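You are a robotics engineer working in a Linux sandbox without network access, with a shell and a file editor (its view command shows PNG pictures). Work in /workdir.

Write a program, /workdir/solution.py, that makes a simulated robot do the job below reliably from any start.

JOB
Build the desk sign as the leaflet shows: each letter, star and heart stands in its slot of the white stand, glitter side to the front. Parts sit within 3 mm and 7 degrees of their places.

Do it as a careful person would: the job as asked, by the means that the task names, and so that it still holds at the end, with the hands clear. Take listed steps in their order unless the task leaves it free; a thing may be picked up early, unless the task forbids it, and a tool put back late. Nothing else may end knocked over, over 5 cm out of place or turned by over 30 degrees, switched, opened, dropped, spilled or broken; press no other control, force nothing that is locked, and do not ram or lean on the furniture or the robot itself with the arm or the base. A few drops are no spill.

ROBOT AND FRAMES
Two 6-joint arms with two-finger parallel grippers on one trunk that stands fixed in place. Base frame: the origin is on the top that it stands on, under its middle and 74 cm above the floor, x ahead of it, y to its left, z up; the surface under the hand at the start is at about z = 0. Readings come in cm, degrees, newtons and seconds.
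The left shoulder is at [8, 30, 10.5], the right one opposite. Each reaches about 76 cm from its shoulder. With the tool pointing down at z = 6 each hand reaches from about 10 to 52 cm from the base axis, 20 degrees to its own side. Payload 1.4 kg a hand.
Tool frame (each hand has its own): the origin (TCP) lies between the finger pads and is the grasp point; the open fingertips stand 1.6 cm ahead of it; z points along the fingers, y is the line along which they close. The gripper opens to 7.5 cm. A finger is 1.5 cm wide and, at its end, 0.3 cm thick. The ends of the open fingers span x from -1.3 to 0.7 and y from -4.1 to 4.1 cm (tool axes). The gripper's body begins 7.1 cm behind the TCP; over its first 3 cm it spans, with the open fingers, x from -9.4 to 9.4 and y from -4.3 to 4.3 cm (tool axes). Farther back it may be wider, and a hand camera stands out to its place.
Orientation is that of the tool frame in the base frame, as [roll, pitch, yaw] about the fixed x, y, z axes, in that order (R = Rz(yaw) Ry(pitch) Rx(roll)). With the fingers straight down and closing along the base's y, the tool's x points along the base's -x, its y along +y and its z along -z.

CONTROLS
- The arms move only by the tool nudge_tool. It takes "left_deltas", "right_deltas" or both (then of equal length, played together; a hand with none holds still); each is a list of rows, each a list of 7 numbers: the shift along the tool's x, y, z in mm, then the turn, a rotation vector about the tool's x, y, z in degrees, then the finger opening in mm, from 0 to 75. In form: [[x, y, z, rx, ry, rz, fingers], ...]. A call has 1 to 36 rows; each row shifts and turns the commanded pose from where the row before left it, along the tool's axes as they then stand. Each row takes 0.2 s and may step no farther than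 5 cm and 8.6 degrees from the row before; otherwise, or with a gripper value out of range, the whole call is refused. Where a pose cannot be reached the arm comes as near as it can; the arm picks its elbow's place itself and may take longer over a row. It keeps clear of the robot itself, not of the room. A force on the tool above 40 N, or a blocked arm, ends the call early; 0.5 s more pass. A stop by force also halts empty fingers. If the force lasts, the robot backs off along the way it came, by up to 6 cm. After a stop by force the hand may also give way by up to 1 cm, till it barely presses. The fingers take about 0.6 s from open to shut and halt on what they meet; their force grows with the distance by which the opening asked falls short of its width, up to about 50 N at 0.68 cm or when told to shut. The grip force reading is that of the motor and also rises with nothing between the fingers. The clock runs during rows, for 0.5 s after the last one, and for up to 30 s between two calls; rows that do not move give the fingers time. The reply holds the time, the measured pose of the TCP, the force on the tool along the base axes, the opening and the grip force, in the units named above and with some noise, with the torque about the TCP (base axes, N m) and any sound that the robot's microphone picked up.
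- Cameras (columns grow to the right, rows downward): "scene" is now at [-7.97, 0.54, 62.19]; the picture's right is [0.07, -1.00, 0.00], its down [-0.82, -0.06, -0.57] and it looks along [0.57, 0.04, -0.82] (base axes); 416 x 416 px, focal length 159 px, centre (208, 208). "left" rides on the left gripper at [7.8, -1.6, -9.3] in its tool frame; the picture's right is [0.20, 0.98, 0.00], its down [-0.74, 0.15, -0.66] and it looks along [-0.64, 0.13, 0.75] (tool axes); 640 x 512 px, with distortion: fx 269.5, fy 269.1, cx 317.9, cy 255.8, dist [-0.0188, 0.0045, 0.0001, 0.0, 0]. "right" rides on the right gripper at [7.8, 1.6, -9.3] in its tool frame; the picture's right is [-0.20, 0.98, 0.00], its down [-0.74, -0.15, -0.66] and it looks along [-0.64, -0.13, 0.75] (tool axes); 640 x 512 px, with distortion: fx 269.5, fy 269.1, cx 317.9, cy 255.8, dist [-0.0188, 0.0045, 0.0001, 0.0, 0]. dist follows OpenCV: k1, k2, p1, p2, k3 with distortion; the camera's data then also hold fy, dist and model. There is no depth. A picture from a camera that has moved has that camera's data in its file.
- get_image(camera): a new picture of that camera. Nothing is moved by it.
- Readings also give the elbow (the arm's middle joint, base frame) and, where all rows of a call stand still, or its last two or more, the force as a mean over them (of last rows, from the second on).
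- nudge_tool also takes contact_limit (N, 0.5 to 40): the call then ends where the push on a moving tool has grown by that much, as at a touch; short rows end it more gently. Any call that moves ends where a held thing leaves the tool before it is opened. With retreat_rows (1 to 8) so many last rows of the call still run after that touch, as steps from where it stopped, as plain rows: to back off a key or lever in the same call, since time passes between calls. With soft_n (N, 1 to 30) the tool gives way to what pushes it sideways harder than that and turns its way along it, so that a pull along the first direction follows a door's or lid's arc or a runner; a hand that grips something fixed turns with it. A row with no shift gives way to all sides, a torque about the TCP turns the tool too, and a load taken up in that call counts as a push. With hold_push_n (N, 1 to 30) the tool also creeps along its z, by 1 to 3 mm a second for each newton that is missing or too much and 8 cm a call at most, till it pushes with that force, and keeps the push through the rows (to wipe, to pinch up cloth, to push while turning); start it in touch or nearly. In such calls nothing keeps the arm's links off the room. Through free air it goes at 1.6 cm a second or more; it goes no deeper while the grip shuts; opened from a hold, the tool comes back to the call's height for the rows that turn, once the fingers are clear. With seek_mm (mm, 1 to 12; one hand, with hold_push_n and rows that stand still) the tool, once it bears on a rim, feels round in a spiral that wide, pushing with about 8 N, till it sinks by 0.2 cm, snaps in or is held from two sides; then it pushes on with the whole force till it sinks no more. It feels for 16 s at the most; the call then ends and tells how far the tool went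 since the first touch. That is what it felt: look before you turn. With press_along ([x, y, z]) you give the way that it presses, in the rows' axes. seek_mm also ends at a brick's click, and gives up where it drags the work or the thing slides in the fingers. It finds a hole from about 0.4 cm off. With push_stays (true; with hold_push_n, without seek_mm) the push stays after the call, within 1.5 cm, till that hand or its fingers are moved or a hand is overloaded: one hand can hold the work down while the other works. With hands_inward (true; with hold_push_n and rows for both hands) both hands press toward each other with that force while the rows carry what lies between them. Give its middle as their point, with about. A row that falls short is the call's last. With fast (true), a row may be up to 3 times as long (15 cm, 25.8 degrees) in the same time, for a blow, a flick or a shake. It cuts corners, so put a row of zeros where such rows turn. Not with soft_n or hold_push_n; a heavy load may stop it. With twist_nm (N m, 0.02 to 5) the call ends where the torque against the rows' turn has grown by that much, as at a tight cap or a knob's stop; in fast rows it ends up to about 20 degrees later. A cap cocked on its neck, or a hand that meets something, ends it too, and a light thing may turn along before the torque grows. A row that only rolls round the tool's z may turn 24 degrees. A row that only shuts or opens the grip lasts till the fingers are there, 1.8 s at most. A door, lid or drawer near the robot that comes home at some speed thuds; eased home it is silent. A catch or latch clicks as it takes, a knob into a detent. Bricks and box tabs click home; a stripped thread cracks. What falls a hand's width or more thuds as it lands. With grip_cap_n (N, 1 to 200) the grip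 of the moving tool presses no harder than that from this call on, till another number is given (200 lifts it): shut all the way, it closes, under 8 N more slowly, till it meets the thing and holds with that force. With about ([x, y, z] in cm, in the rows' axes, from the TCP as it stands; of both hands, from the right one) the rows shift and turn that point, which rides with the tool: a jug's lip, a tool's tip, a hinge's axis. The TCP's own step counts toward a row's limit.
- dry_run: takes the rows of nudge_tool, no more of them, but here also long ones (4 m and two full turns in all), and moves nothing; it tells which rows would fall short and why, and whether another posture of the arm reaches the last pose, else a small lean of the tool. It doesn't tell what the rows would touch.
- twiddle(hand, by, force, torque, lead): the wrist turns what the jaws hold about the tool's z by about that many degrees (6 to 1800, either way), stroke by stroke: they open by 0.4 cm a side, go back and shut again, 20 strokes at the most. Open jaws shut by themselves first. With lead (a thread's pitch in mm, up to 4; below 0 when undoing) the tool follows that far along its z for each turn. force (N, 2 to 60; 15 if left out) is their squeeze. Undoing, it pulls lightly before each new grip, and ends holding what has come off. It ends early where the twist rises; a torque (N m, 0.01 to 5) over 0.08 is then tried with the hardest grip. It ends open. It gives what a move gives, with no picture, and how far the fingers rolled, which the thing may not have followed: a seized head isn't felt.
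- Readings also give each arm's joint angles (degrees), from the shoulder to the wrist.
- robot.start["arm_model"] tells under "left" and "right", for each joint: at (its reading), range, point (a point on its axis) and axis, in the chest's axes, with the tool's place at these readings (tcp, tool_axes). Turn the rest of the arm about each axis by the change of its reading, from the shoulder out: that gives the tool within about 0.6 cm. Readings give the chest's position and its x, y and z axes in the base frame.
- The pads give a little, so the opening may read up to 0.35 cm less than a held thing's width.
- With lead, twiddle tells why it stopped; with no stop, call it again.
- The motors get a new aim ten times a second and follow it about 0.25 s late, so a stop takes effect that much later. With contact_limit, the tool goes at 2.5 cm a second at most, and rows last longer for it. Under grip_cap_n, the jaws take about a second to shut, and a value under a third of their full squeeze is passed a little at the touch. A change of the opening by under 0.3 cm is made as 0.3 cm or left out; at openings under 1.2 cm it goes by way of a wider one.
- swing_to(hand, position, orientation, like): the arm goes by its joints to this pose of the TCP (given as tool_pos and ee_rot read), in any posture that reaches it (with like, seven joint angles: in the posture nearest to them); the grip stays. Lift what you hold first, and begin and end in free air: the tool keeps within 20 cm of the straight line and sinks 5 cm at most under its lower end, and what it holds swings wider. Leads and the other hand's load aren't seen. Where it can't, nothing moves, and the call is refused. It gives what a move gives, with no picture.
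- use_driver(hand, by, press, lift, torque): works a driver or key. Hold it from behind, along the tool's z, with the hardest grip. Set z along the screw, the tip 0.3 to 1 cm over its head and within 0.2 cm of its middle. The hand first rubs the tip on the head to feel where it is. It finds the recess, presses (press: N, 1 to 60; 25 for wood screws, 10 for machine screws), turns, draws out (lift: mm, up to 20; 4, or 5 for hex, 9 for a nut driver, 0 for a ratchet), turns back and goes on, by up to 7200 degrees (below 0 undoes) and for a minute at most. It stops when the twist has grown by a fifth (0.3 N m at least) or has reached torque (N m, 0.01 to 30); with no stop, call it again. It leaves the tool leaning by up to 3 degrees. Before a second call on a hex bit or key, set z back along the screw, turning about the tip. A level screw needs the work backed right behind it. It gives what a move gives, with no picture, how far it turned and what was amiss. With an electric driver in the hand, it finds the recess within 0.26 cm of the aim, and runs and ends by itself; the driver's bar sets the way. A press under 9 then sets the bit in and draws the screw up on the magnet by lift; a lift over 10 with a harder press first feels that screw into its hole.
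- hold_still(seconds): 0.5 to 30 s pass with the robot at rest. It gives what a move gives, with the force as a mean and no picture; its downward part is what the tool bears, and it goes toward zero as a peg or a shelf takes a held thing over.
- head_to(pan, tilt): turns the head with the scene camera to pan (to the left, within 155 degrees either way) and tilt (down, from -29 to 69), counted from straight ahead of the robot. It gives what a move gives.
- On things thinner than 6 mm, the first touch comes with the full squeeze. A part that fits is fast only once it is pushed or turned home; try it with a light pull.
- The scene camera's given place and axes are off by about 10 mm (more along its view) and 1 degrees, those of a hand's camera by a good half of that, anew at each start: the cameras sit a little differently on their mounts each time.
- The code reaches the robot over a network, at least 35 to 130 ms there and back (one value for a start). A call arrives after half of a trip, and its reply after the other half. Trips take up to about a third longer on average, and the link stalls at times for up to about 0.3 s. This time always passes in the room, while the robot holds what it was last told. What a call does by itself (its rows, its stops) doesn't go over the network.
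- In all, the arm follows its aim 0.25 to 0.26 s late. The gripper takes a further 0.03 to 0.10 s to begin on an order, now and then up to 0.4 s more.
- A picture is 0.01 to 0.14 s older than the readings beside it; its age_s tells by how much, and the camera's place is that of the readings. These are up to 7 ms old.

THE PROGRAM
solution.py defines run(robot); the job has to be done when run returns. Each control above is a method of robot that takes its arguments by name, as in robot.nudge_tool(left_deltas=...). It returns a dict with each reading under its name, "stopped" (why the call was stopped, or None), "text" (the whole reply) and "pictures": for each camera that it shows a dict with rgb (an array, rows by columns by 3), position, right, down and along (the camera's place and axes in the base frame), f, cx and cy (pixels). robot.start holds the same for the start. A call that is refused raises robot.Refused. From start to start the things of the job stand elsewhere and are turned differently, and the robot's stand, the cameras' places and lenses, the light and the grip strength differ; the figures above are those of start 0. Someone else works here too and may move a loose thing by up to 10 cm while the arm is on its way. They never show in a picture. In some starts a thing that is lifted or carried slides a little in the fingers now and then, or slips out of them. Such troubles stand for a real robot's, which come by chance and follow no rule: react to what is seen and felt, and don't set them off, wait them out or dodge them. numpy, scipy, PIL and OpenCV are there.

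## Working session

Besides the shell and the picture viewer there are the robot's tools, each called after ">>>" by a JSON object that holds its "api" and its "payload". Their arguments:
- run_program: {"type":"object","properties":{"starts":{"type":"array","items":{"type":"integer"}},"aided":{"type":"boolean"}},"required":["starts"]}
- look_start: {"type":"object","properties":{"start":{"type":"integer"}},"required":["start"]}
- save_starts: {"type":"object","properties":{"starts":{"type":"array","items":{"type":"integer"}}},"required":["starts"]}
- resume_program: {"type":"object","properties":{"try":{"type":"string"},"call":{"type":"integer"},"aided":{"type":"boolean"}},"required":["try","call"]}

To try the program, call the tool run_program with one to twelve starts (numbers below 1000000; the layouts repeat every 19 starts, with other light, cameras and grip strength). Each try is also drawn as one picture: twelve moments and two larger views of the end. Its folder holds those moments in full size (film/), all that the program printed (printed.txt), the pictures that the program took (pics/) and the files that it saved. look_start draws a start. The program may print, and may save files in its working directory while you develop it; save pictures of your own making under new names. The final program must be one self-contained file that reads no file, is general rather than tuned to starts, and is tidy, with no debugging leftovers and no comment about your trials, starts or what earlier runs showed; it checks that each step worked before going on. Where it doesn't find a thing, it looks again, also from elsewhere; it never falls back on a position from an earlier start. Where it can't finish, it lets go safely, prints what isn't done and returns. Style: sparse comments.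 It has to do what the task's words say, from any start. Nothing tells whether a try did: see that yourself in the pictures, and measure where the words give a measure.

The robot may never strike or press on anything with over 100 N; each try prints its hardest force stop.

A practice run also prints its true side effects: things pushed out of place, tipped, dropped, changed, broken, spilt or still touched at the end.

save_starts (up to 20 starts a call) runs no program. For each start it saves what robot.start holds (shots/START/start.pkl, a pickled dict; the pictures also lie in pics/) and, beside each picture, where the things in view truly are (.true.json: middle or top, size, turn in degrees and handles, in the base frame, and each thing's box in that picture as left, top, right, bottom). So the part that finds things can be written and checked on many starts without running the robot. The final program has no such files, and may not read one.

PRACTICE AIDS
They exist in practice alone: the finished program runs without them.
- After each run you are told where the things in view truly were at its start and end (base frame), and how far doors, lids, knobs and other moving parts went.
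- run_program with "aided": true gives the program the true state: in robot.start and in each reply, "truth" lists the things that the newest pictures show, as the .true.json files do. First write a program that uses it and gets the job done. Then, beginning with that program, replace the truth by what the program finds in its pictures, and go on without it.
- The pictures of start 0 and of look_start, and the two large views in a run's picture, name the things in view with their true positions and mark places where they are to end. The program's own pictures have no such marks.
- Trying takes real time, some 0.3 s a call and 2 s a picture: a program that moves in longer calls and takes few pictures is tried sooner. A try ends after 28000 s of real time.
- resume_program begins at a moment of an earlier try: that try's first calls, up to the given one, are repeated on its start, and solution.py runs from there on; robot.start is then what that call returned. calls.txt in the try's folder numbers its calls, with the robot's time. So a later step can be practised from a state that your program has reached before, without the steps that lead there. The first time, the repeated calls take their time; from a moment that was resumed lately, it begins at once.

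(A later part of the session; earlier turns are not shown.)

```bash
cd /workdir && cat src/e_hand.py src/f_world.py
```

```text
# ---------------------------------------------------------------- the arms

class Trouble(Exception):
    """A step did not work, and things have to be looked at anew."""


def read_pose(reply, hand):
    return pose(reply[hand + "_tool_pos"], Rotation.from_euler("xyz", reply[hand + "_ee_rot"], degrees=True).as_matrix())


class Hand:
    ROW = np.array([0.1, 0.1, 0.1, DEG, DEG, DEG])
    FRICTION = np.array([0.2, 0.3, 0.45, 0.5, 0.45, 0.33]) * DEG

    def __init__(self, robot, model, name):
        self.robot, self.name = robot, name
        self.part, self.unsure, self.lags = None, False, []
        self.kinematics, self.gripper = Kinematics(robot.start, name), Gripper(name)
        self.command = read_pose(robot.start, name)
        self.opening = self.width = min(robot.start[name + "_width"], 7.5)
        self.mount = inv(self.command) @ View(robot.start["pictures"][name]).read
        self.joints = Joints(model, self.kinematics, self.commanded())
        self.tool = Link(model, self.joints, pose(), spread(0.15, 0.3))
        self.camera = Link(model, self.tool, self.mount, spread((0.45, 0.45, 0.7), 0.45))

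    def commanded(self):
        return self.kinematics.solve(self.command)[0]

    def note(self, read):
        self.joints.read = self.kinematics.solve(read)[0]

    def solve(self, T):
        """The angles to read when the tool is truly at T, and how far they stay from their limits."""
        q, spare = self.kinematics.solve(inv(self.joints.mount()) @ T @ inv(self.tool.T))
        q = q - self.joints.offsets()
        return q, min(spare + 4 * DEG, self.kinematics.solve(self.kinematics.forward(q))[1])

    def forward(self, q):
        return self.joints.mount() @ self.kinematics.forward(q + self.joints.offsets()) @ self.tool.T

    def skeleton(self, q):
        """The tool's true pose, and spheres along the upper arm (4), the forearm and the wrist."""
        T, points, _ = self.kinematics.chain(q + self.joints.offsets())
        mount = self.joints.mount()
        _, shoulder, elbow, knuckle, wrist, _ = apply(mount, points)
        S = np.vstack([np.c_[np.linspace(shoulder, elbow, 6)[2:], (4, 4, 4.5, 5.5)],
                       np.c_[np.linspace(elbow, knuckle, 6)[1:], (7, 5.5, 5, 4.5, 4.5)], np.r_[wrist, 4.2]])
        return mount @ T @ self.tool.T, S

    def pieces(self):
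        """Convex pieces that hold the hand and the arm, in the base frame."""
        T, S = self.skeleton(self.joints.read)
        S = np.vstack([np.r_[self.kinematics.base - (0, 0, 6), 4.5], S])
        arm = [np.vstack([corners(s[:3], 0.8 * s[3]) for s in pair]) for pair in zip(S, S[1:])]
        return [apply(T, P) for P in self.gripper.pieces(max(self.width, 0))], [*arm, apply(T, self.gripper.boom())]

    def play(self, path, opening=None, **options):
        """Runs through the postures, one a row. Tells why the motion was stopped, if it was."""
        self.opening = self.opening if opening is None else opening
        stopped = None
        path = [q for a, b in zip([self.commanded(), *path], path) for q in self.line(a, b, 4.5)]
        for first in range(0, len(path), 36):
            rows, chunk = [], path[first:first + 36]
            travel = np.abs(np.diff([self.commanded(), *chunk], axis=0)).sum(0)
            for q in chunk:
                row = np.round(step_of(inv(self.command) @ self.kinematics.forward(q)) / self.ROW, 1)
                self.command = self.command @ step(row * self.ROW)
                rows.append([*map(float, row), round(10.0 * self.opening, 1)])
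            self.reply = self.robot.nudge_tool(**{self.name + "_deltas": rows}, **options)
            read, stopped = read_pose(self.reply, self.name), self.reply["stopped"]
            self.note(read)
            self.joints.fade(travel)
            self.width = self.reply[self.name + "_width"]
            if stopped:
                self.take_stock()
                break
        return stopped

    def take_stock(self):
        """After a stop the commanded pose is unknown, so it is set to where the hand stands."""
        at = {key: self.reply[f"{self.name}_{key}"] for key in ("tool_pos", "ee_rot", "joint angles")}
        self.command = read_pose(self.reply, self.name)
        with contextlib.suppress(self.robot.Refused):
            self.reply = self.robot.swing_to(hand=self.name, position=at["tool_pos"], orientation=at["ee_rot"],
                                             like=at["joint angles"])
            self.note(read_pose(self.reply, self.name))

    def line(self, a, b, pace):
        """Postures from a to b with at most pace cm between them at the tool."""
        shift = step_of(inv(self.kinematics.forward(a)) @ self.kinematics.forward(b))
        angle = max(np.linalg.norm(shift[3:]), np.abs(b - a).max())
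        rows = max(np.linalg.norm(shift[:3]) / pace, 15 * angle / pace, angle / (7.5 * DEG))
        return list(np.linspace(a, b, int(rows) + 2)[1:])

    def move(self, path, opening=None):
        stopped = self.play([*path, path[-1]], opening)
        if stopped:
            raise Trouble(f"the {self.name} hand was stopped: {stopped}")

    def set_fingers(self, opening):
        self.move([self.commanded()] * 3, opening)

    def rise(self, height, pace=0.5):
        return [self.kinematics.solve(lifted(self.command, h))[0]
                for h in np.linspace(0, height, int(np.ceil(abs(height) / pace)) + 1)[1:]]

    def approach(self, q, height=1.2):
        """A way into a posture that is the same each time, so that friction and play are too."""
        T = self.kinematics.forward(q)
        high, low = (self.kinematics.solve(lifted(T, h))[0] for h in (height, height / 2))
        _, points, axes = self.kinematics.chain(q)
        swing, tilt = (np.cross(axes[k], T[:3, 3] - points[k]) for k in (0, 4))
        aside = np.array([1, 0, 0, 0, np.clip(-swing @ tilt / (tilt @ tilt), -1.8, 1.8), 1.5]) * DEG
        path = self.line(self.commanded(), high + aside, 0.6)
        path += [high + aside, *np.linspace(high + aside, low, 4)[1:], *np.linspace(low, q, 5)[1:]]
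        return path, -self.FRICTION * np.clip((q - high - aside) / (0.5 * DEG), -1, 1)


# ---------------------------------------------------------------- the scene

SIGN = ("red star", "V", "O", "T", "E", "blue star", "U", "S", "A", "heart")  # in the order of STAND_SLOTS
STEPS = (("V", "O", "T", "E"), ("red star", "blue star"), ("U", "S", "A"), ("heart",))
ABOUT_FACE = planar(0, 0, 0, np.pi)
ANY_PART = ((0, 0, 2.9), (2.25, THICKNESS / 2, 2.9))
PLAY_IN_SLOT = spread((0.06, 0.06, 0.01), (0.3, 0.3, 1.5))


class Thing(Link):
    """A body with boxes (centre, half size) to keep clear of."""

    def __init__(self, model, name, solid, boxes, slots=()):
        super().__init__(model, None, pose(), np.zeros(6))
        self.name, self.solid, self.boxes = name, solid, boxes
        self.found, self.astray, self.hint = False, False, pose()
        self.spots = [Spot(self, pose((x, y, z - SLOT_DEPTH))) for x, y, z in slots]

    def present(self):
        return self.found and getattr(self.parent, "found", True)


class Spot:
    """A slot; its pose is that of a part seated in it."""

    def __init__(self, thing, T):
        self.thing, self.T, self.part, self.unseen = thing, T, None, False

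    def seat(self, flipped):
        return self.T @ ABOUT_FACE if flipped else self.T

    def pose(self, flipped=False):
        return self.thing.pose() @ self.seat(flipped)


class Part(Thing):
    def __init__(self, model, name):
        self.glitter = {"red star": RED, "heart": RED, "blue star": BLUE}.get(name, GOLD)
        solid, self.points = make_part(name, self.glitter), fill_part(name, 0.2)
        low, high = solid.edges[:, 0].min(0), solid.edges[:, 0].max(0)
        super().__init__(model, name, solid, [((low + high) / 2, (high - low) / 2)])
        self.spot, self.flipped, self.middle = None, False, self.points.mean(0)

    def enter(self, spot, flipped, sigma=PLAY_IN_SLOT):
        self.leave()
        self.spot, spot.part, self.flipped, self.found = spot, self, flipped, True
        self.place(spot.thing, spot.seat(flipped), sigma)

    def leave(self):
        if self.spot:
            self.spot.part = None
        self.spot = None


def missing(support):
    return support.due > 12 and support.share < 0.4


class World:
    def __init__(self, robot):
        self.robot, self.model = robot, Model()
        model = self.model
        self.hands = [Hand(robot, model, name) for name in HANDS]
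        self.head = Link(model, None, pose(), np.zeros(6))
        self.head_camera = Link(model, self.head, pose(), spread((0.8, 0.8, 1.3), 0.8))
        w, d, h = np.array(STAND_SIZE) / 2
        beyond = [((0, 38, 10), (25, 19.5, 18)), ((0, 60, 50), (100, 20, 60)), ((81, 0, 50), (20, 100, 60))]
        self.board = Thing(model, "board", make_board(), beyond)
        self.stand = Thing(model, "stand", make_stand(), [((0, d / 2, h), (w, d / 2, h)),
                                                          ((0, -d / 2, STEP_TOP / 2), (w, d / 2, STEP_TOP / 2))], STAND_SLOTS)
        half = np.array(HOLDER_SIZE) / 2
        self.holders = [Thing(model, "holder", make_holder(), [(half * (0, 0, 1), half)], HOLDER_SLOTS) for _ in range(2)]
        self.parts = {name: Part(model, name) for name in SIGN}
        self.carriers = [self.stand, *self.holders]
        self.things = [*self.carriers, self.board, *self.parts.values()]
        self.spots = [spot for thing in self.things for spot in thing.spots]
        for spot in self.spots:
            spot.unseen = spot.thing is not self.stand
        self.fixtures = [corners(h.kinematics.base * (1, 1, 0), (4, 10.3, 0.4)) for h in self.hands]
        self.fixtures.append(np.vstack([corners((0, 0, 2), (5.3, 5.3, 2)), corners((-16, 0, 58), (4, 4, 0))]))
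        for hand in self.hands:
            self.calibrate(hand, View(robot.start["pictures"][hand.name]))

    def calibrate(self, hand, view):
        """Finds how the camera sits on its hand from the open fingers."""
        edges = {hand.tool: hand.gripper.outline(hand.width)}
        saved = self.model.save()
        guess = self.model.lock(view, hand.camera, edges)
        if self.model.fit(view, hand.camera, lambda: edges, guess)[hand.tool].share > 0.7:
            return True
        self.model.restore(saved)
        return False

    def picture(self, eye):
        """A new picture from a hand, or from the head if eye is None."""
        name = eye.name if eye else "scene"
        view = View(self.robot.get_image(camera=name)["pictures"][name])
        if eye:
            eye.note(view.read @ inv(eye.mount))
        else:
            self.head.T = view.read
        view.eye, view.camera = eye, eye.camera if eye else self.head_camera
        return view

    def mask(self, view, unseen=True):
        view.T, view.blocked = view.camera.pose(), np.zeros_like(view.blocked)
        back = inv(view.T)
        for hand in self.hands:
            fingers, arm = hand.pieces()
            block(view, [apply(back, P) for P in (fingers if hand is view.eye else fingers + arm)], 3)
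        block(view, [apply(back @ spot.pose(), corners((0, 0, 3.5), (2.1, 0.7, 2.3)))
                     for spot in self.spots if spot.unseen and spot.thing.found and unseen], 1)

    def edges(self, view, skipped=(), border=3):
        self.mask(view)
        things, back = [thing for thing in self.things if thing.present()], inv(view.T)
        found = view.edges([(thing.solid, back @ thing.pose()) for thing in things], border)
        return {thing: e for thing, e in zip(things, found) if len(e[0]) > 2 and thing not in skipped}

    def groups(self, edges):
        """Joins the edges of seated parts to those of the thing that they stand in; the richest come first."""
        groups = {}
        for thing, (P, D, contrast) in edges.items():
            head, T = (thing.parent, thing.T) if getattr(thing, "spot", None) else (thing, pose())
            groups.setdefault(head, []).append((apply(T, P), D @ T[:3, :3].T, contrast))
        groups = {head: [np.vstack(e) for e in zip(*members)] for head, members in groups.items()}
        return dict(sorted(((h, e) for h, e in groups.items() if len(e[0]) > 15), key=lambda g: -len(g[1][0])))

    def take_in(self, view):
        """Brings the model up to date with a picture. Things that aren't where they were due are left out."""
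        model, saved, skipped = self.model, self.model.save(), {}
        guess = model.lock(view, view.camera, self.groups(self.edges(view, border=-10)))
        for _ in range(3):
            model.restore(saved)
            supports = model.fit(view, view.camera, lambda: self.edges(view, skipped), guess)
            gone = {thing: support for thing, support in supports.items() if missing(support)}
            if not gone:
                break
            skipped.update(gone)
        else:
            model.restore(saved)
        view.T = view.camera.pose()
        view.supports = collections.defaultdict(lambda: Support(0, 0), {**supports, **skipped})
        return view

    def see(self, eye):
        view = self.take_in(self.picture(eye))
        for thing in self.carriers:
            thing.astray |= missing(view.supports[thing])
        return view

    def guess(self, view, thing):
        """Where the colours of a picture best suit the board, the stand or a holder."""
        self.mask(view)
        maps = materials(view)

        def beyond(other, size):
            P = apply(inv(other.pose()), np.dstack([GROUND, GROUND[..., 0] * 0]))
            return (np.abs(P[..., :2]) - np.divide(size, 2)).max(2)
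        if thing is self.board:
            mat = from_above(view, maps[MAT], BOARD_TOP)
            return best_rectangle(3 * mat, 1 - mat, BOARD_SIZE, True)
        allowed = beyond(self.board, BOARD_SIZE) < 3
        for other in self.carriers:
            if other.found and not other.astray and other is not thing:
                allowed &= beyond(other, STAND_SIZE[:2] if other is self.stand else HOLDER_SIZE[:2]) > 3
        if any(spot.part for spot in thing.spots):
            allowed &= beyond(thing, (0, 0)) < 18
        if thing is self.stand:
            stone = from_above(view, maps[STONE], 4.5)
            return best_rectangle(stone, 1 - stone, (33, 11.5), allowed)
        return best_rectangle(from_above(view, maps[WOOD], 2), from_above(view, maps[MAT], 2), (20, 14), allowed)

    def find(self, view, thing, least):
        """Looks for a thing where it is due, then all over the picture, till that share of its edges is found."""
        def borne_out(support):
            return support.due > 12 and support.share > least
        model, saved, trials = self.model, self.model.save(), []
        if not (thing.found and borne_out(self.take_in(view).supports[thing])):
            model.restore(saved)
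            was_found, thing.found = thing.found, False
            T = self.guess(self.take_in(view), thing)
            thing.found = True
            sigma = spread((1.5, 1.5, 0.1), (0.7, 0.7, 4)) if thing is self.stand else spread((1.5, 1.5, 0), (0, 0, 3))
            for turned in [T] if thing is self.board else [T, T @ ABOUT_FACE]:
                model.restore(saved)
                thing.place(None, turned, sigma)
                support = self.take_in(view).supports[thing]
                trials.append((support.share + self.darkness(view, thing), support, model.save()))
            _, support, best = max(trials, key=lambda trial: trial[0])
            if not borne_out(support):
                model.restore(saved)
                thing.found, thing.astray, thing.hint = was_found, True, T
                return False
            model.restore(best)
        thing.astray, thing.hint = False, thing.pose()
        return True

    def darkness(self, view, thing):
        """Slots look dark, whether filled or not."""
        if not thing.spots:
            return 0
        P = np.vstack([apply(spot.pose(), [(x, 0, SLOT_DEPTH) for x in (-0.6, 0, 0.6)]) for spot in thing.spots])
        P = apply(inv(view.T), P)
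        u = view.pixels(P)
        seen = pick(view.draw([(thing.solid, inv(view.T) @ thing.pose())])[1], u) * (P[:, 2] - 0.8) < 1
        return 1 - pick(view.tones[..., 0], u[seen]).mean() / 150 if seen.any() else 0

    def misfits(self, view, spot, parts):
        """How badly each part, facing either way, would explain the picture at a slot: one table, or none if hidden."""
        self.mask(view, unseen=False)
        back, costs = inv(view.T), np.zeros((len(parts), 2))
        u = view.pixels(apply(back @ spot.pose(), corners((0, 0, 3.6), (2.4, 0.8, 2.4))))
        if not view.inside(u).all():
            return []
        zone = cv2.fillConvexPoly(np.zeros_like(view.blocked), cv2.convexHull(np.int32(u)), 1)
        if view.blocked[zone > 0].mean() > 0.2:
            return []
        rows, columns = np.nonzero(zone & (view.blocked == 0))
        light = np.percentile(view.tones[rows, columns, 0], 90)
        dark = np.clip(1.5 - 2 * view.tones[..., 0] / light, 0, 1)
        usual = COLOURS @ TONES
        usual = usual[:, 1:] / (15 + usual[:, :1])
        odd = np.minimum(np.linalg.norm(view.hues[:, :, None] - usual[SIDE:].astype(np.float32), axis=3) / 0.5, 1)
        table = np.dstack([dark] * SIDE + [1 - dark[..., None] * (1 - 0.8 * odd)])
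        table[..., SIDE] *= 0.6
        for (k, part), flipped in itertools.product(enumerate(parts), (0, 1)):
            labels = view.draw([(part.solid, back @ spot.pose(flipped))])[0][rows, columns]
            costs[k, flipped] = min(table[rows + i, columns + j, labels].mean() for i in (-1, 0, 1) for j in (-1, 0, 1))
        return [costs]

    def unforeseen(self, view, part):
        """A picture's oddness if the part is left out, and the inverse depth of what is known."""
        self.mask(view)
        back = inv(view.T)
        block(view, [apply(back, P) for P in self.fixtures], 2)
        labels, nearness, _ = view.draw([(thing.solid, back @ thing.pose())
                                         for thing in self.things if thing.present() and thing is not part])
        return oddness(view, labels), nearness

    def cutout(self, view, part, place):
        return Cutout(view, *self.unforeseen(view, part), place)

    def strays(self, view, part):
        """Places where a picture shows something of about the size of a part that isn't accounted for."""
        odd, nearness = self.unforeseen(view, part)
        count, owner, sizes, middles = cv2.connectedComponentsWithStats(np.uint8((odd > 0.2) & (nearness > 0)))
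        places = []
        for k in range(1, count):
            if sizes[k, cv2.CC_STAT_AREA] > 5:
                depth = 1 / np.median(nearness[owner == k]) - 1
                place = apply(view.T, np.r_[(middles[k] - view.centre) / view.f, 1] * depth)
                if (1.5 < sizes[k, cv2.CC_STAT_AREA] * (depth / view.f) ** 2 < 50 and place[0] > -2 and abs(place[1]) < 58
                        and apply(inv(self.board.pose()), place)[1] < BOARD_SIZE[1] / 2 + 2):
                    places.append(place)
        return places

    def make_out(self, part, cutouts, place):
        """How a loose part lies near a place that several pictures show."""
        grid = place + np.array(list(itertools.product(np.arange(-4, 4.1, 0.4), repeat=3)))
        votes = np.array([c.cells[c.index(grid, pose()[None])[0]] for c in cutouts])
        solid = (votes.min(0) > -0.3) & (votes.sum(0) > 1) & (grid[:, 2] > 0)
        poses = steps(np.c_[np.tile(grid[solid].mean(0) if solid.any() else place, (2500, 1)),
                            Rotation.random(2500, random_state=0).as_rotvec()])
        T = trace(cutouts, part.points, poses @ pose(-part.middle), pose(part.middle), spread(0.35, 10))
        if part.name not in ("E", "S") and sum(self.facing(c.view, part, T) for c in cutouts) < 0:
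            T = T @ ABOUT_FACE
        return T

    def facing(self, view, part, T):
        """The pixels that speak for the glitter being on the side where pose T has it, less those against."""
        labels = view.draw([(part.solid, inv(view.T) @ T)])[0]
        tint = view.hues @ np.float32(unit((COLOURS @ TONES)[part.glitter, 1:]))
        votes = np.clip((tint - 0.36) / 0.12, -1, 1) * (view.blocked == 0) * (view.tones[..., 0] < 150)
        return votes[labels == part.glitter].sum() - votes[labels == BACK].sum()
```

```bash
cd /workdir && cat src/g_plan.py src/h_job.py
```

```text
# ---------------------------------------------------------------- planning

REST = np.array([0, -40, 112, 45, 0, 0]) * DEG
LEAN_COSTS = {20: 0, 25: 0.03, 15: 0.05, 30: 0.1, 10: 0.15, 35: 0.2, 5: 0.3, 40: 0.35, 0: 0.45, -5: 0.6, -10: 0.7,
              -20: 0.9, -30: 1.2}
GRIP_HEIGHT = 3.7
CRUISE = 12.5  # clears the finished sign


def grasp(side, lean):
    """The tool's pose on a part; its camera looks along the part's x for side 0, the other way for 1."""
    T = tool_at((0, 0, 0), side * np.pi, lean * DEG)
    return pose((0, 0, GRIP_HEIGHT) - T[:3, :3] @ (-0.4, 0, 0.25)) @ T


class Space:
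    """What a hand has to keep clear of just now."""

    def __init__(self, world, hand, width=None, ignored=(), alone=False):
        self.hand = hand
        boxes = [(pose((0, 0, BOARD_TOP - 5)), (200, 200, 5)), (pose((0, 0, 30)), (3.5, 3.5, 40))]
        boxes += [(thing.pose() @ pose(centre), half) for thing in world.things
                  if thing.found and thing is not hand.part and thing not in ignored for centre, half in thing.boxes]
        boxes += [(spot.pose() @ pose(ANY_PART[0]), ANY_PART[1]) for spot in world.spots if spot.unseen and spot.thing.found]
        self.back, self.halves = np.array([inv(T) for T, _ in boxes]), np.array([half for _, half in boxes])
        self.own = hand.gripper.spheres(round(max(hand.width, hand.opening) if width is None else width, 1))
        if hand.part and hand.part not in ignored:
            centre, half = hand.part.boxes[0]
            grid = np.array(list(itertools.product(np.linspace(-1, 1, 5), (-1, 1), np.linspace(-1, 1, 6))))
            self.own = np.vstack([self.own, np.c_[apply(hand.part.T, centre + grid * half), np.zeros(len(grid))]])
        other, = (h for h in world.hands if h is not hand)
        T, arm = other.skeleton(REST if alone else other.joints.read)
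        S = other.gripper.spheres(round(other.width, 1))
        self.others = np.vstack([arm, moved_spheres(T, np.vstack([S[:25], S[25::7] + (0, 0, 0, 0.8)]))])
        self.others[:, 3] += 1
        self.feet = np.array([(*h.kinematics.base, 6.5) for h in world.hands])

    def box_gaps(self, P):
        d = np.abs(P @ self.back[:, :3, :3].transpose(0, 2, 1) + self.back[:, None, :3, 3]) - self.halves[:, None]
        return (np.linalg.norm(np.maximum(d, 0), axis=2) + np.minimum(d.max(2), 0)).min(0)

    def gap(self, q):
        T, arm = self.hand.skeleton(q)
        own = moved_spheres(T, self.own)
        S = np.vstack([own, arm])
        return min((self.box_gaps(S[:, :3]) - S[:, 3]).min(), sphere_gap(S, self.others),
                   sphere_gap(own, np.vstack([self.feet, arm[:3]])))

    def lowest(self, q):
        own = moved_spheres(self.hand.forward(q), self.own)
        return (own[:, 2] - own[:, 3]).min()

    def sees(self, camera, target):
        P = np.linspace(camera, target, 25)
        P = P[np.linalg.norm(P - target, axis=1) > 3.5]
        return self.box_gaps(P).min() > 0.3 and sphere_gap(np.c_[P, np.zeros(len(P))], self.others) > -1

    def raised(self, q, height):
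        """The posture with the fingertips that much higher, tilted only as far as need be."""
        k = self.hand.kinematics
        T, _, axes = k.chain(q)
        for tilt in range(0, 70, 4):
            higher, spare = k.solve(pose(T[:3, 3] + (0, 0, height), turn(-tilt * DEG * axes[1]) @ T[:3, :3]))
            if spare > 3 * DEG:
                return higher
        return q

    def follow(self, postures):
        """Rows along straight legs in joint space, slow near things; None if they come too near."""
        ends = [(self.hand.forward(q)[:3, 3], self.gap(q)) for q in (postures[0], postures[-1])]
        path, gap = [], ends[0][1]
        for a, b in zip(postures, postures[1:]):
            fine, i = [a, *self.hand.line(a, b, 0.25)], 0
            while i < len(fine) - 1:
                i = min(i + int(np.clip(gap * 3, 2, 12)), len(fine) - 1)
                gap, at = self.gap(fine[i]), self.hand.forward(fine[i])[:3, 3]
                if gap < min(2, *(max(g - 0.25, 0.8 * g) - 0.1 + 0.12 * max(0, np.linalg.norm(at - p) - 4) for p, g in ends)):
                    return None
                if not self.hand.kinematics.reaches(fine[i]):
                    return None
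                path.append(fine[i])
        return path

    def path(self, goal):
        start, rng = self.hand.commanded(), np.random.default_rng(0)
        heights = (0, 3, 6, 9, 13)
        ups = [{h: self.raised(q, h) if h else q for h in heights} for q in (start, goal)]
        far = np.linalg.norm((self.hand.forward(goal) - self.hand.forward(start))[:2, 3]) > 7
        costs = [{h: h + 3 * far * max(0, CRUISE - self.lowest(q)) for h, q in up.items()} for up in ups]
        pairs = sorted(itertools.product(heights, heights), key=lambda pair: costs[0][pair[0]] + costs[1][pair[1]])
        span = self.hand.kinematics.span
        for attempt in range(400):
            h0, h1 = pairs[attempt % len(pairs)]
            out, down = [ups[0][h] for h in heights if h <= h0], [ups[1][h] for h in heights[::-1] if h <= h1]
            between = []
            if attempt >= len(pairs):
                share = rng.uniform(0, 1, 6) * (1, 0, 0, 0, 1, 1) + rng.uniform(0, 1) * np.array([0, 1, 1, 1, 0, 0])
                via = out[-1] + share * (down[0] - out[-1])
                via += (rng.normal(size=6) * (12, 10, 10, 12, 12, 12) - (0, 12, 0, 0, 0, 0)) * DEG
                between = [np.clip(via, span[:, 0] + 5 * DEG, span[:, 1] - 5 * DEG)]
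            path = self.follow(out + between + down)
            if path:
                return path
        return None


def sphere_gap(A, B):
    squares = np.sum(A[:, :3] ** 2, 1)[:, None] + np.sum(B[:, :3] ** 2, 1) - 2 * A[:, :3] @ B[:, :3].T
    return (np.sqrt(np.maximum(squares, 0)) - A[:, 3:] - B[:, 3]).min()


def viewpoints(world, hands, target, azimuth=None, elevation=45, distance=24):
    """Hands and paths that bring a camera to look at a point, the best first. Only the line of azimuth counts."""
    options = []
    for hand, a, e, d in itertools.product(hands, np.arange(0, 360, 15), (25, 35, 45, 55, 65), (16, 20, 24, 29, 35, 43)):
        ray = turn((0, 0, a * DEG)) @ (np.cos(e * DEG), 0, -np.sin(e * DEG))
        T = tool_at(target - d * ray, a * DEG, (74 - e) * DEG) @ pose(-hand.camera.T[:3, 3])
        q, spare = hand.solve(T)
        if spare > 5 * DEG:
            aside = 0 if azimuth is None else 3 * np.sin(a * DEG - azimuth) ** 2
            cost = aside + abs(e - elevation) / 25 + 3 * abs(np.log(d / distance)) + 0.1 * np.abs(q - hand.commanded()).sum()
            options.append((cost, hand, q, target - d * ray))
    for _, hand, q, camera in sorted(options, key=lambda option: option[0]):
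        yield hand, q, camera


class Router:
    """Finds the grips, and the slots to regrip in, by which a part can get to its place."""

    def __init__(self, world, part, setbacks):
        self.world, self.part, self.setbacks = world, part, setbacks
        self.spaces = {hand: Space(world, hand, 2.2, [part], alone=True) for hand in world.hands}
        self.goal = world.stand.spots[SIGN.index(part.name)]
        self.free = [spot for spot in world.spots if spot.thing.found and not spot.unseen and spot.part in (None, part)]
        self.grips = list(itertools.product(world.hands, (0, 1), LEAN_COSTS))
        self.costs = {}

    def cost_at(self, hand, T):
        q, spare = hand.solve(T)
        spare = min(spare, hand.solve(lifted(T, 3.2))[1], hand.solve(lifted(T, 5.4))[1] + 2 * DEG) / DEG if spare > 0 else 0
        gap = self.spaces[hand].gap(q) if spare > 3 else 0
        return 0.15 * max(0, 9 - spare) + 2 * max(0, 0.8 - gap) if gap > 0.25 else np.inf

    def cost(self, spot, flipped, grip):
        hand, side, lean = grip
        key = spot, hand, side ^ flipped, lean
        if key not in self.costs:
            self.costs[key] = self.cost_at(hand, spot.pose() @ grasp(side ^ flipped, lean))
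        return self.costs[key]

    def onward(self, state, depth):
        """The cost of the best way on from a (spot, flipped) with that many moves at most, and its first grip."""
        if state == (self.goal, 0):
            return 0, None
        if (state, depth) not in self.costs:
            best = np.inf, None
            stops = [(self.goal, 0)] if depth == 1 else list(itertools.product(self.free, (0, 1)))
            for grip in self.grips if depth else ():
                first = 1 + LEAN_COSTS[grip[2]] + self.cost(*state, grip) + self.setback(state, grip)
                for stop in stops if first < best[0] else ():
                    if stop != state and first + self.cost(*stop, grip) < best[0]:
                        total = first + self.cost(*stop, grip) + self.detour(stop) + self.onward(stop, depth - 1)[0]
                        best = min(best, (total, grip), key=lambda option: option[0])
            self.costs[state, depth] = best
        return self.costs[state, depth]

    def setback(self, state, grip):
        """Grips like those that have led to trouble are less welcome."""
        return sum(0.3 * np.exp(-abs(grip[2] - other[2]) / 10) for *where, other in self.setbacks
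                   if where == [self.part, state] and other[:2] == grip[:2])

    def detour(self, stop):
        return 0.4 if stop[0].thing is self.world.stand and stop != (self.goal, 0) else 0

    def first_grip(self):
        for depth in (1, 2, 3):
            cost, grip = self.onward((self.part.spot, self.part.flipped), depth)
            if cost < depth + 1.2 or (grip and depth == 3):
                return grip
        return None

    def next_stop(self, hand):
        """Where a hand should put the part that it holds."""
        options = []
        for stop in itertools.product(self.free, (0, 1)):
            cost = self.cost_at(hand, stop[0].pose(stop[1]) @ inv(self.part.T))
            if cost < np.inf:
                options.append((cost + self.detour(stop), stop))
        for depth in (0, 1, 2):
            ranked = [(cost + self.onward(stop, depth)[0], stop) for cost, stop in options]
            cost, stop = min(ranked, key=lambda option: option[0], default=(np.inf, None))
            if cost < np.inf and (cost < depth + 1.6 or depth == 2):
                return stop
        return None


# ---------------------------------------------------------------- the job

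FEELING = [(0, 0), (0, 0), (0.1, 0), (-0.1, 0), (0, 0), (0, 0.09), (0, -0.09), (0.1, 0.09), (-0.1, -0.09), (0, 0),
           (0.1, -0.09), (-0.1, 0.09), (0.2, 0), (-0.2, 0)]


class Job:
    def __init__(self, robot):
        self.robot, self.world = robot, World(robot)
        self.hands, self.setbacks, self.current = self.world.hands, [], None

    def travel(self, hand, q, opening=None):
        width = None if opening is None else max(opening, hand.width)
        path = Space(self.world, hand, width).path(q)
        if not path:
            raise Trouble(f"no free path for the {hand.name} hand")
        hand.move(path, opening)

    def rest(self, hand):
        if np.abs(hand.commanded() - REST).max() > 5 * DEG:
            self.travel(hand, REST)

    def make_room(self, hand):
        for other in self.hands:
            if other is not hand:
                self.rest(other)

    def withdraw(self):
        """Takes both hands straight up and out of the head camera's way."""
        for hand in sorted(self.hands, key=lambda h: h.part is not None):
            if not hand.part and hand.opening < 2.2:
                hand.set_fingers(2.2)
            space, start = Space(self.world, hand), hand.commanded()
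            height = CRUISE + 2 - space.lowest(start)
            if height > 0:
                ups = [start, *(space.raised(start, h) for h in np.linspace(0, height, 6)[1:])]
                hand.move([q for a, b in zip(ups, ups[1:]) for q in hand.line(a, b, 0.8)])
            self.rest(hand)

    def aim(self, target, hands=None, floor=CRUISE - 3, **wishes):
        """Points a hand's camera at a place. Gives the hand, or None if neither can get there."""
        spaces = {hand: Space(self.world, hand, alone=hands is None) for hand in self.hands}
        for hand, q, camera in viewpoints(self.world, hands or [h for h in self.hands if not h.part], target, **wishes):
            if spaces[hand].lowest(q) > floor and spaces[hand].gap(q) > 3 and spaces[hand].sees(camera, target):
                if hands is None:
                    self.make_room(hand)
                self.travel(hand, q)
                return hand
        return None

    def look_at(self, target, hands=None, **wishes):
        hand = self.aim(target, hands, **wishes)
        return hand and self.world.see(hand)

    def survey(self):
        """Finds the board, the stand and the holders, or checks that they are still in their places."""
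        world = self.world
        self.withdraw()
        view = world.picture(None)
        if not world.board.found:
            world.find(view, world.board, 0.45)
        if not world.board.found:
            raise Trouble("the board was not found")
        for thing in world.carriers:
            thing.doubt(spread((0.3, 0.3, 0), (0, 0, 1)))
        supports = world.take_in(view).supports
        wanted = [thing for thing in world.carriers if thing.astray or supports[thing].share < 0.55]
        for thing in wanted:
            world.find(view, thing, 0.55)
        for thing in wanted:
            self.locate(thing)
        if any(spot.unseen for spot in world.spots):
            self.identify()

    def locate(self, thing):
        """Looks for a thing with a hand's camera: where the head's camera hints at it, then all along the board."""
        world = self.world
        places = [thing.hint] * 2 + [world.board.pose() @ pose((x, 0, 0)) for x in (-28, 0, 28)]
        for place, (aside, elevation) in zip(places, itertools.cycle(((90, 50), (60, 60)))):
            hand = self.aim(apply(place, (0, 0, 3)), floor=CRUISE + 1, distance=35, elevation=elevation,
                            azimuth=yaw_of(place) + aside * DEG)
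            if hand and world.find(world.picture(hand), thing, 0.7):
                return
        raise Trouble(f"the {thing.name} was not found")

    def identify(self):
        """Finds which part stands in which of the holders' slots, and which way it faces."""
        world = self.world
        spots = [spot for spot in world.spots if spot.unseen]
        parts = [part for part in world.parts.values() if not part.found]
        costs, doubtful = {spot: [] for spot in spots}, spots
        for aside, elevation, distance in ((90, 45, 29), (70, 35, 24), (110, 35, 24), (90, 45, 20), (60, 45, 29)):
            for holder in world.holders[::-1]:
                centres = [spot.pose()[:3, 3] for spot in doubtful if spot.thing is holder]
                view = centres and self.look_at(np.mean(centres, 0) + (0, 0, 3), distance=distance, elevation=elevation,
                                                azimuth=yaw_of(holder.pose()) + aside * DEG)
                if holder.astray:
                    raise Trouble("a holder isn't where it was")
                for spot in holder.spots if view else ():
                    costs[spot] += world.misfits(view, spot, parts)
            table = np.array([np.mean(costs[spot] or [np.ones((len(parts), 2))], 0) for spot in spots])
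            pairs = list(zip(*linear_sum_assignment(table.min(2))))
            doubtful = [spots[i] for i, k in pairs if table[i, k].min() > np.sort(table[i], None)[1] - 0.02]
            if not doubtful:
                break
        self.table = table
        if not all(costs.values()):
            raise Trouble("some slots could not be seen")
        for i, k in pairs:
            spots[i].unseen = False
            parts[k].enter(spots[i], int(table[i, k].argmin()))

    def come_over(self, hand, target, check, opening=None):
        """Goes to target(), after a look from a safe height."""
        self.make_room(hand)
        space, q = Space(self.world, hand), hand.solve(target())[0]
        if space.lowest(q) < CRUISE - 1.5:
            self.travel(hand, space.raised(q, CRUISE - space.lowest(q)), opening)
            check()
        self.travel(hand, hand.solve(target())[0], opening)
        check()

    def settle(self, hand, target, point, tolerance, tries):
        """Brings the tool to target() until a point of it lies within tolerance of its place."""
        for attempt in range(tries):
            q, spare = hand.solve(target())
            if spare < 1 * DEG:
                raise Trouble(f"the {hand.name} hand can't reach")
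            aim = q - (np.mean(hand.lags[-3:], 0) if hand.lags else hand.approach(q)[1])
            hand.move(hand.approach(aim)[0])
            hand.lags.append(np.clip(hand.joints.read - aim, -2.5 * hand.FRICTION, 2.5 * hand.FRICTION))
            miss = inv(target()) @ hand.tool.pose()
            shift, across = target()[:3, :3] @ (apply(miss, point) - point), target()[:3, 1]
            shift = np.array([shift @ np.cross(across, (0, 0, 1)), shift @ across, shift[2]])
            if (np.abs(shift) < np.multiply(tolerance, 1 + attempt / 4)).all():
                return

    def pick(self, part, hand, side, lean):
        world, grip, holder = self.world, grasp(side, lean), part.spot.thing

        def check():
            view = world.see(hand)
            if holder.astray:
                raise Trouble(f"the {part.name} isn't where it was")

        def above(height):
            return lifted(part.pose() @ grip, height)
        opening = next((w for w in (3.4, 2.8) if Space(world, hand, w, [part], True).gap(hand.solve(above(0))[0]) > 0.6), 2.2)
        self.come_over(hand, lambda: above(5), check, opening)
        hand.lags = []
        self.settle(hand, lambda: above(4.2), np.zeros(3), (0.25, 0.12, 0.6), 3)
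        hand.move(hand.rise(above(0)[2, 3] - hand.tool.pose()[2, 3], 0.6))
        check()
        hand.set_fingers(0)
        if not 0.7 < hand.width < 1.5:
            raise Trouble(f"the {part.name} wasn't gripped")
        holder.doubt(spread((0.05, 0.05, 0), (0, 0, 0.3)))
        part.doubt(spread((0.03, 0.05, 0.01), (1.5, 0.5, 1.5)))
        part.hand_to(hand.tool)
        self.align(part)
        world.see(hand)
        part.leave()
        hand.part, hand.unsure = part, False
        hand.move(hand.rise(2.6, 0.3))
        holder.doubt(spread((0.08, 0.08, 0), (0, 0, 0.5)))
        part.doubt(spread((0.02, 0.02, 0.02), (0.7, 0.4, 0.3)), (0, 0, GRIP_HEIGHT))
        self.check_grip(hand)

    def align(self, part):
        """A gripped part lies flat between the fingers."""
        normal = np.array([0, np.sign(part.T[1, 1]), 0])
        R = turn(np.cross(part.T[:3, 1], normal)) @ part.T[:3, :3]
        part.expect(pose(part.T[:3, 3] * (1, 0, 1), R), spread((10, 0.04, 10), (0.5, 100, 0.4)))

    def check_grip(self, hand):
        if hand.width < 0.6:
            raise Trouble(f"the {hand.part.name} was dropped")
        hand.part.doubt(spread((0.01, 0.005, 0.01), (0.1, 0.15, 0.05)), (0, 0, GRIP_HEIGHT))
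        support = self.world.see(hand).supports[hand.part]
        hand.unsure |= support.due > 5 and support.share < 0.4

    def inspect(self, hand):
        """Has the other hand's camera see how a part sits in the fingers."""
        part, others = hand.part, [h for h in self.hands if h is not hand]
        part.doubt(spread((0.4, 0.02, 0.4), (0.5, 8, 0.5)), (0, 0, GRIP_HEIGHT))
        for aside in (0, 30, -30):
            view = self.look_at(apply(part.pose(), (0, 0, 1)), others, elevation=25, distance=20,
                                azimuth=yaw_of(part.pose()) + (90 + aside) * DEG)
            if view and view.supports[part].due > 12 and view.supports[part].share > 0.55:
                break
        hand.unsure = False
        self.world.see(hand)
        self.make_room(hand)

    def place(self, hand, spot, flipped):
        world, part, bias = self.world, hand.part, np.zeros(3)

        def above(height):
            return lifted(spot.pose() @ pose(bias) @ inv(spot.T) @ spot.seat(flipped) @ inv(part.T), height)

        def check():
            spot.thing.doubt(spread((0.02, 0.02, 0.003), (0.01, 0.01, 0.06)))
            self.check_grip(hand)
            if spot.thing.astray:
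                raise Trouble(f"the {spot.thing.name} isn't where it was")

        def foot():
            return (inv(spot.pose()) @ part.pose())[:3, 3]
        self.come_over(hand, lambda: above(SLOT_DEPTH + 2), check)
        hand.lags = []
        for attempt, offset in enumerate(FEELING):
            if hand.unsure or attempt in (4, 9):
                hand.move(hand.rise(SLOT_DEPTH + 2.2 - foot()[2], 0.3))
                self.inspect(hand)
                self.travel(hand, hand.solve(above(SLOT_DEPTH + 2))[0])
            bias[:2] = offset
            self.settle(hand, lambda: above(SLOT_DEPTH + 0.5), part.T[:3, 3], (0.05, 0.05, 0.3), 1)
            check()
            self.settle(hand, lambda: above(SLOT_DEPTH + 0.5), part.T[:3, 3], (0.05, 0.05, 0.3), 4)
            hand.move(hand.rise(SLOT_DEPTH - 0.8 - foot()[2], 0.15))
            for _ in range(2):
                if 0.2 < foot()[2] < SLOT_DEPTH - 0.17:
                    hand.move(hand.rise(-foot()[2] - 0.2, 0.2))
            if foot()[2] < 0.35:
                break
            hand.unsure = abs(foot()[2] - SLOT_DEPTH) > 0.2
            hand.move(hand.rise(SLOT_DEPTH + 1.5 - foot()[2], 0.3))
            spot.thing.doubt(spread((0.08, 0.08, 0), (0, 0, 0.3)))
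            part.doubt(spread((0.03, 0.02, 0.03), (0.4, 0.8, 0.1)), (0, 0, GRIP_HEIGHT))
        else:
            raise Trouble(f"the {part.name} didn't go into its slot")
        hand.set_fingers(2.2)
        hand.part = None
        part.enter(spot, flipped, spread((0.06, 0.06, 0.05), (0.7, 0.7, 2)))
        spot.thing.doubt(spread((0.08, 0.08, 0), (0, 0, 0.3)))
        space, start = Space(world, hand), hand.commanded()
        hand.move(hand.rise(2.5, 0.4) + hand.line(space.raised(start, 2.5), space.raised(start, 5), 0.6))
        if missing(world.see(hand).supports[part]):
            raise Trouble(f"the {part.name} isn't in its slot")

    def advance(self, parts):
        """Takes a part one move nearer to its place: the one in a hand, else the first that can be moved."""
        for hand in self.hands:
            if hand.part:
                stop = Router(self.world, hand.part, self.setbacks).next_stop(hand)
                if not stop:
                    raise Trouble(f"no slot is in reach for the {hand.part.name}")
                return self.place(hand, *stop)
        for part in sorted(parts, key=lambda part: part is not self.current):
            grip = Router(self.world, part, self.setbacks).first_grip()
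            if grip:
                self.setbacks.append((part, (part.spot, part.flipped), grip))
                self.current = part
                return self.pick(part, *grip)
        raise Trouble(f"no way was found to bring the {parts[0].name} to its slot")

    def is_done(self, part):
        return part.spot is self.world.stand.spots[SIGN.index(part.name)] and not part.flipped

    def build(self):
        world, troubles, fresh = self.world, 0, False
        while troubles < 6:
            try:
                if not fresh or any(thing.astray for thing in world.carriers):
                    self.survey()
                    fresh = True
                left = [[world.parts[name] for name in names if not self.is_done(world.parts[name])] for names in STEPS]
                if not any(left):
                    return self.withdraw()
                self.advance(next(parts for parts in left if parts))
            except Trouble as trouble:
                print(f"Looking again: {trouble}.")
                troubles, fresh = troubles + 1, False
                for hand in self.hands:
                    if hand.part and hand.width < 0.6:
                        self.withdraw()
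                        world.picture(None)
                        self.look_at(apply(world.stand.pose(), (0, 0, 3)), distance=35)
                        return


def run(robot):
    Job(robot).build()
```

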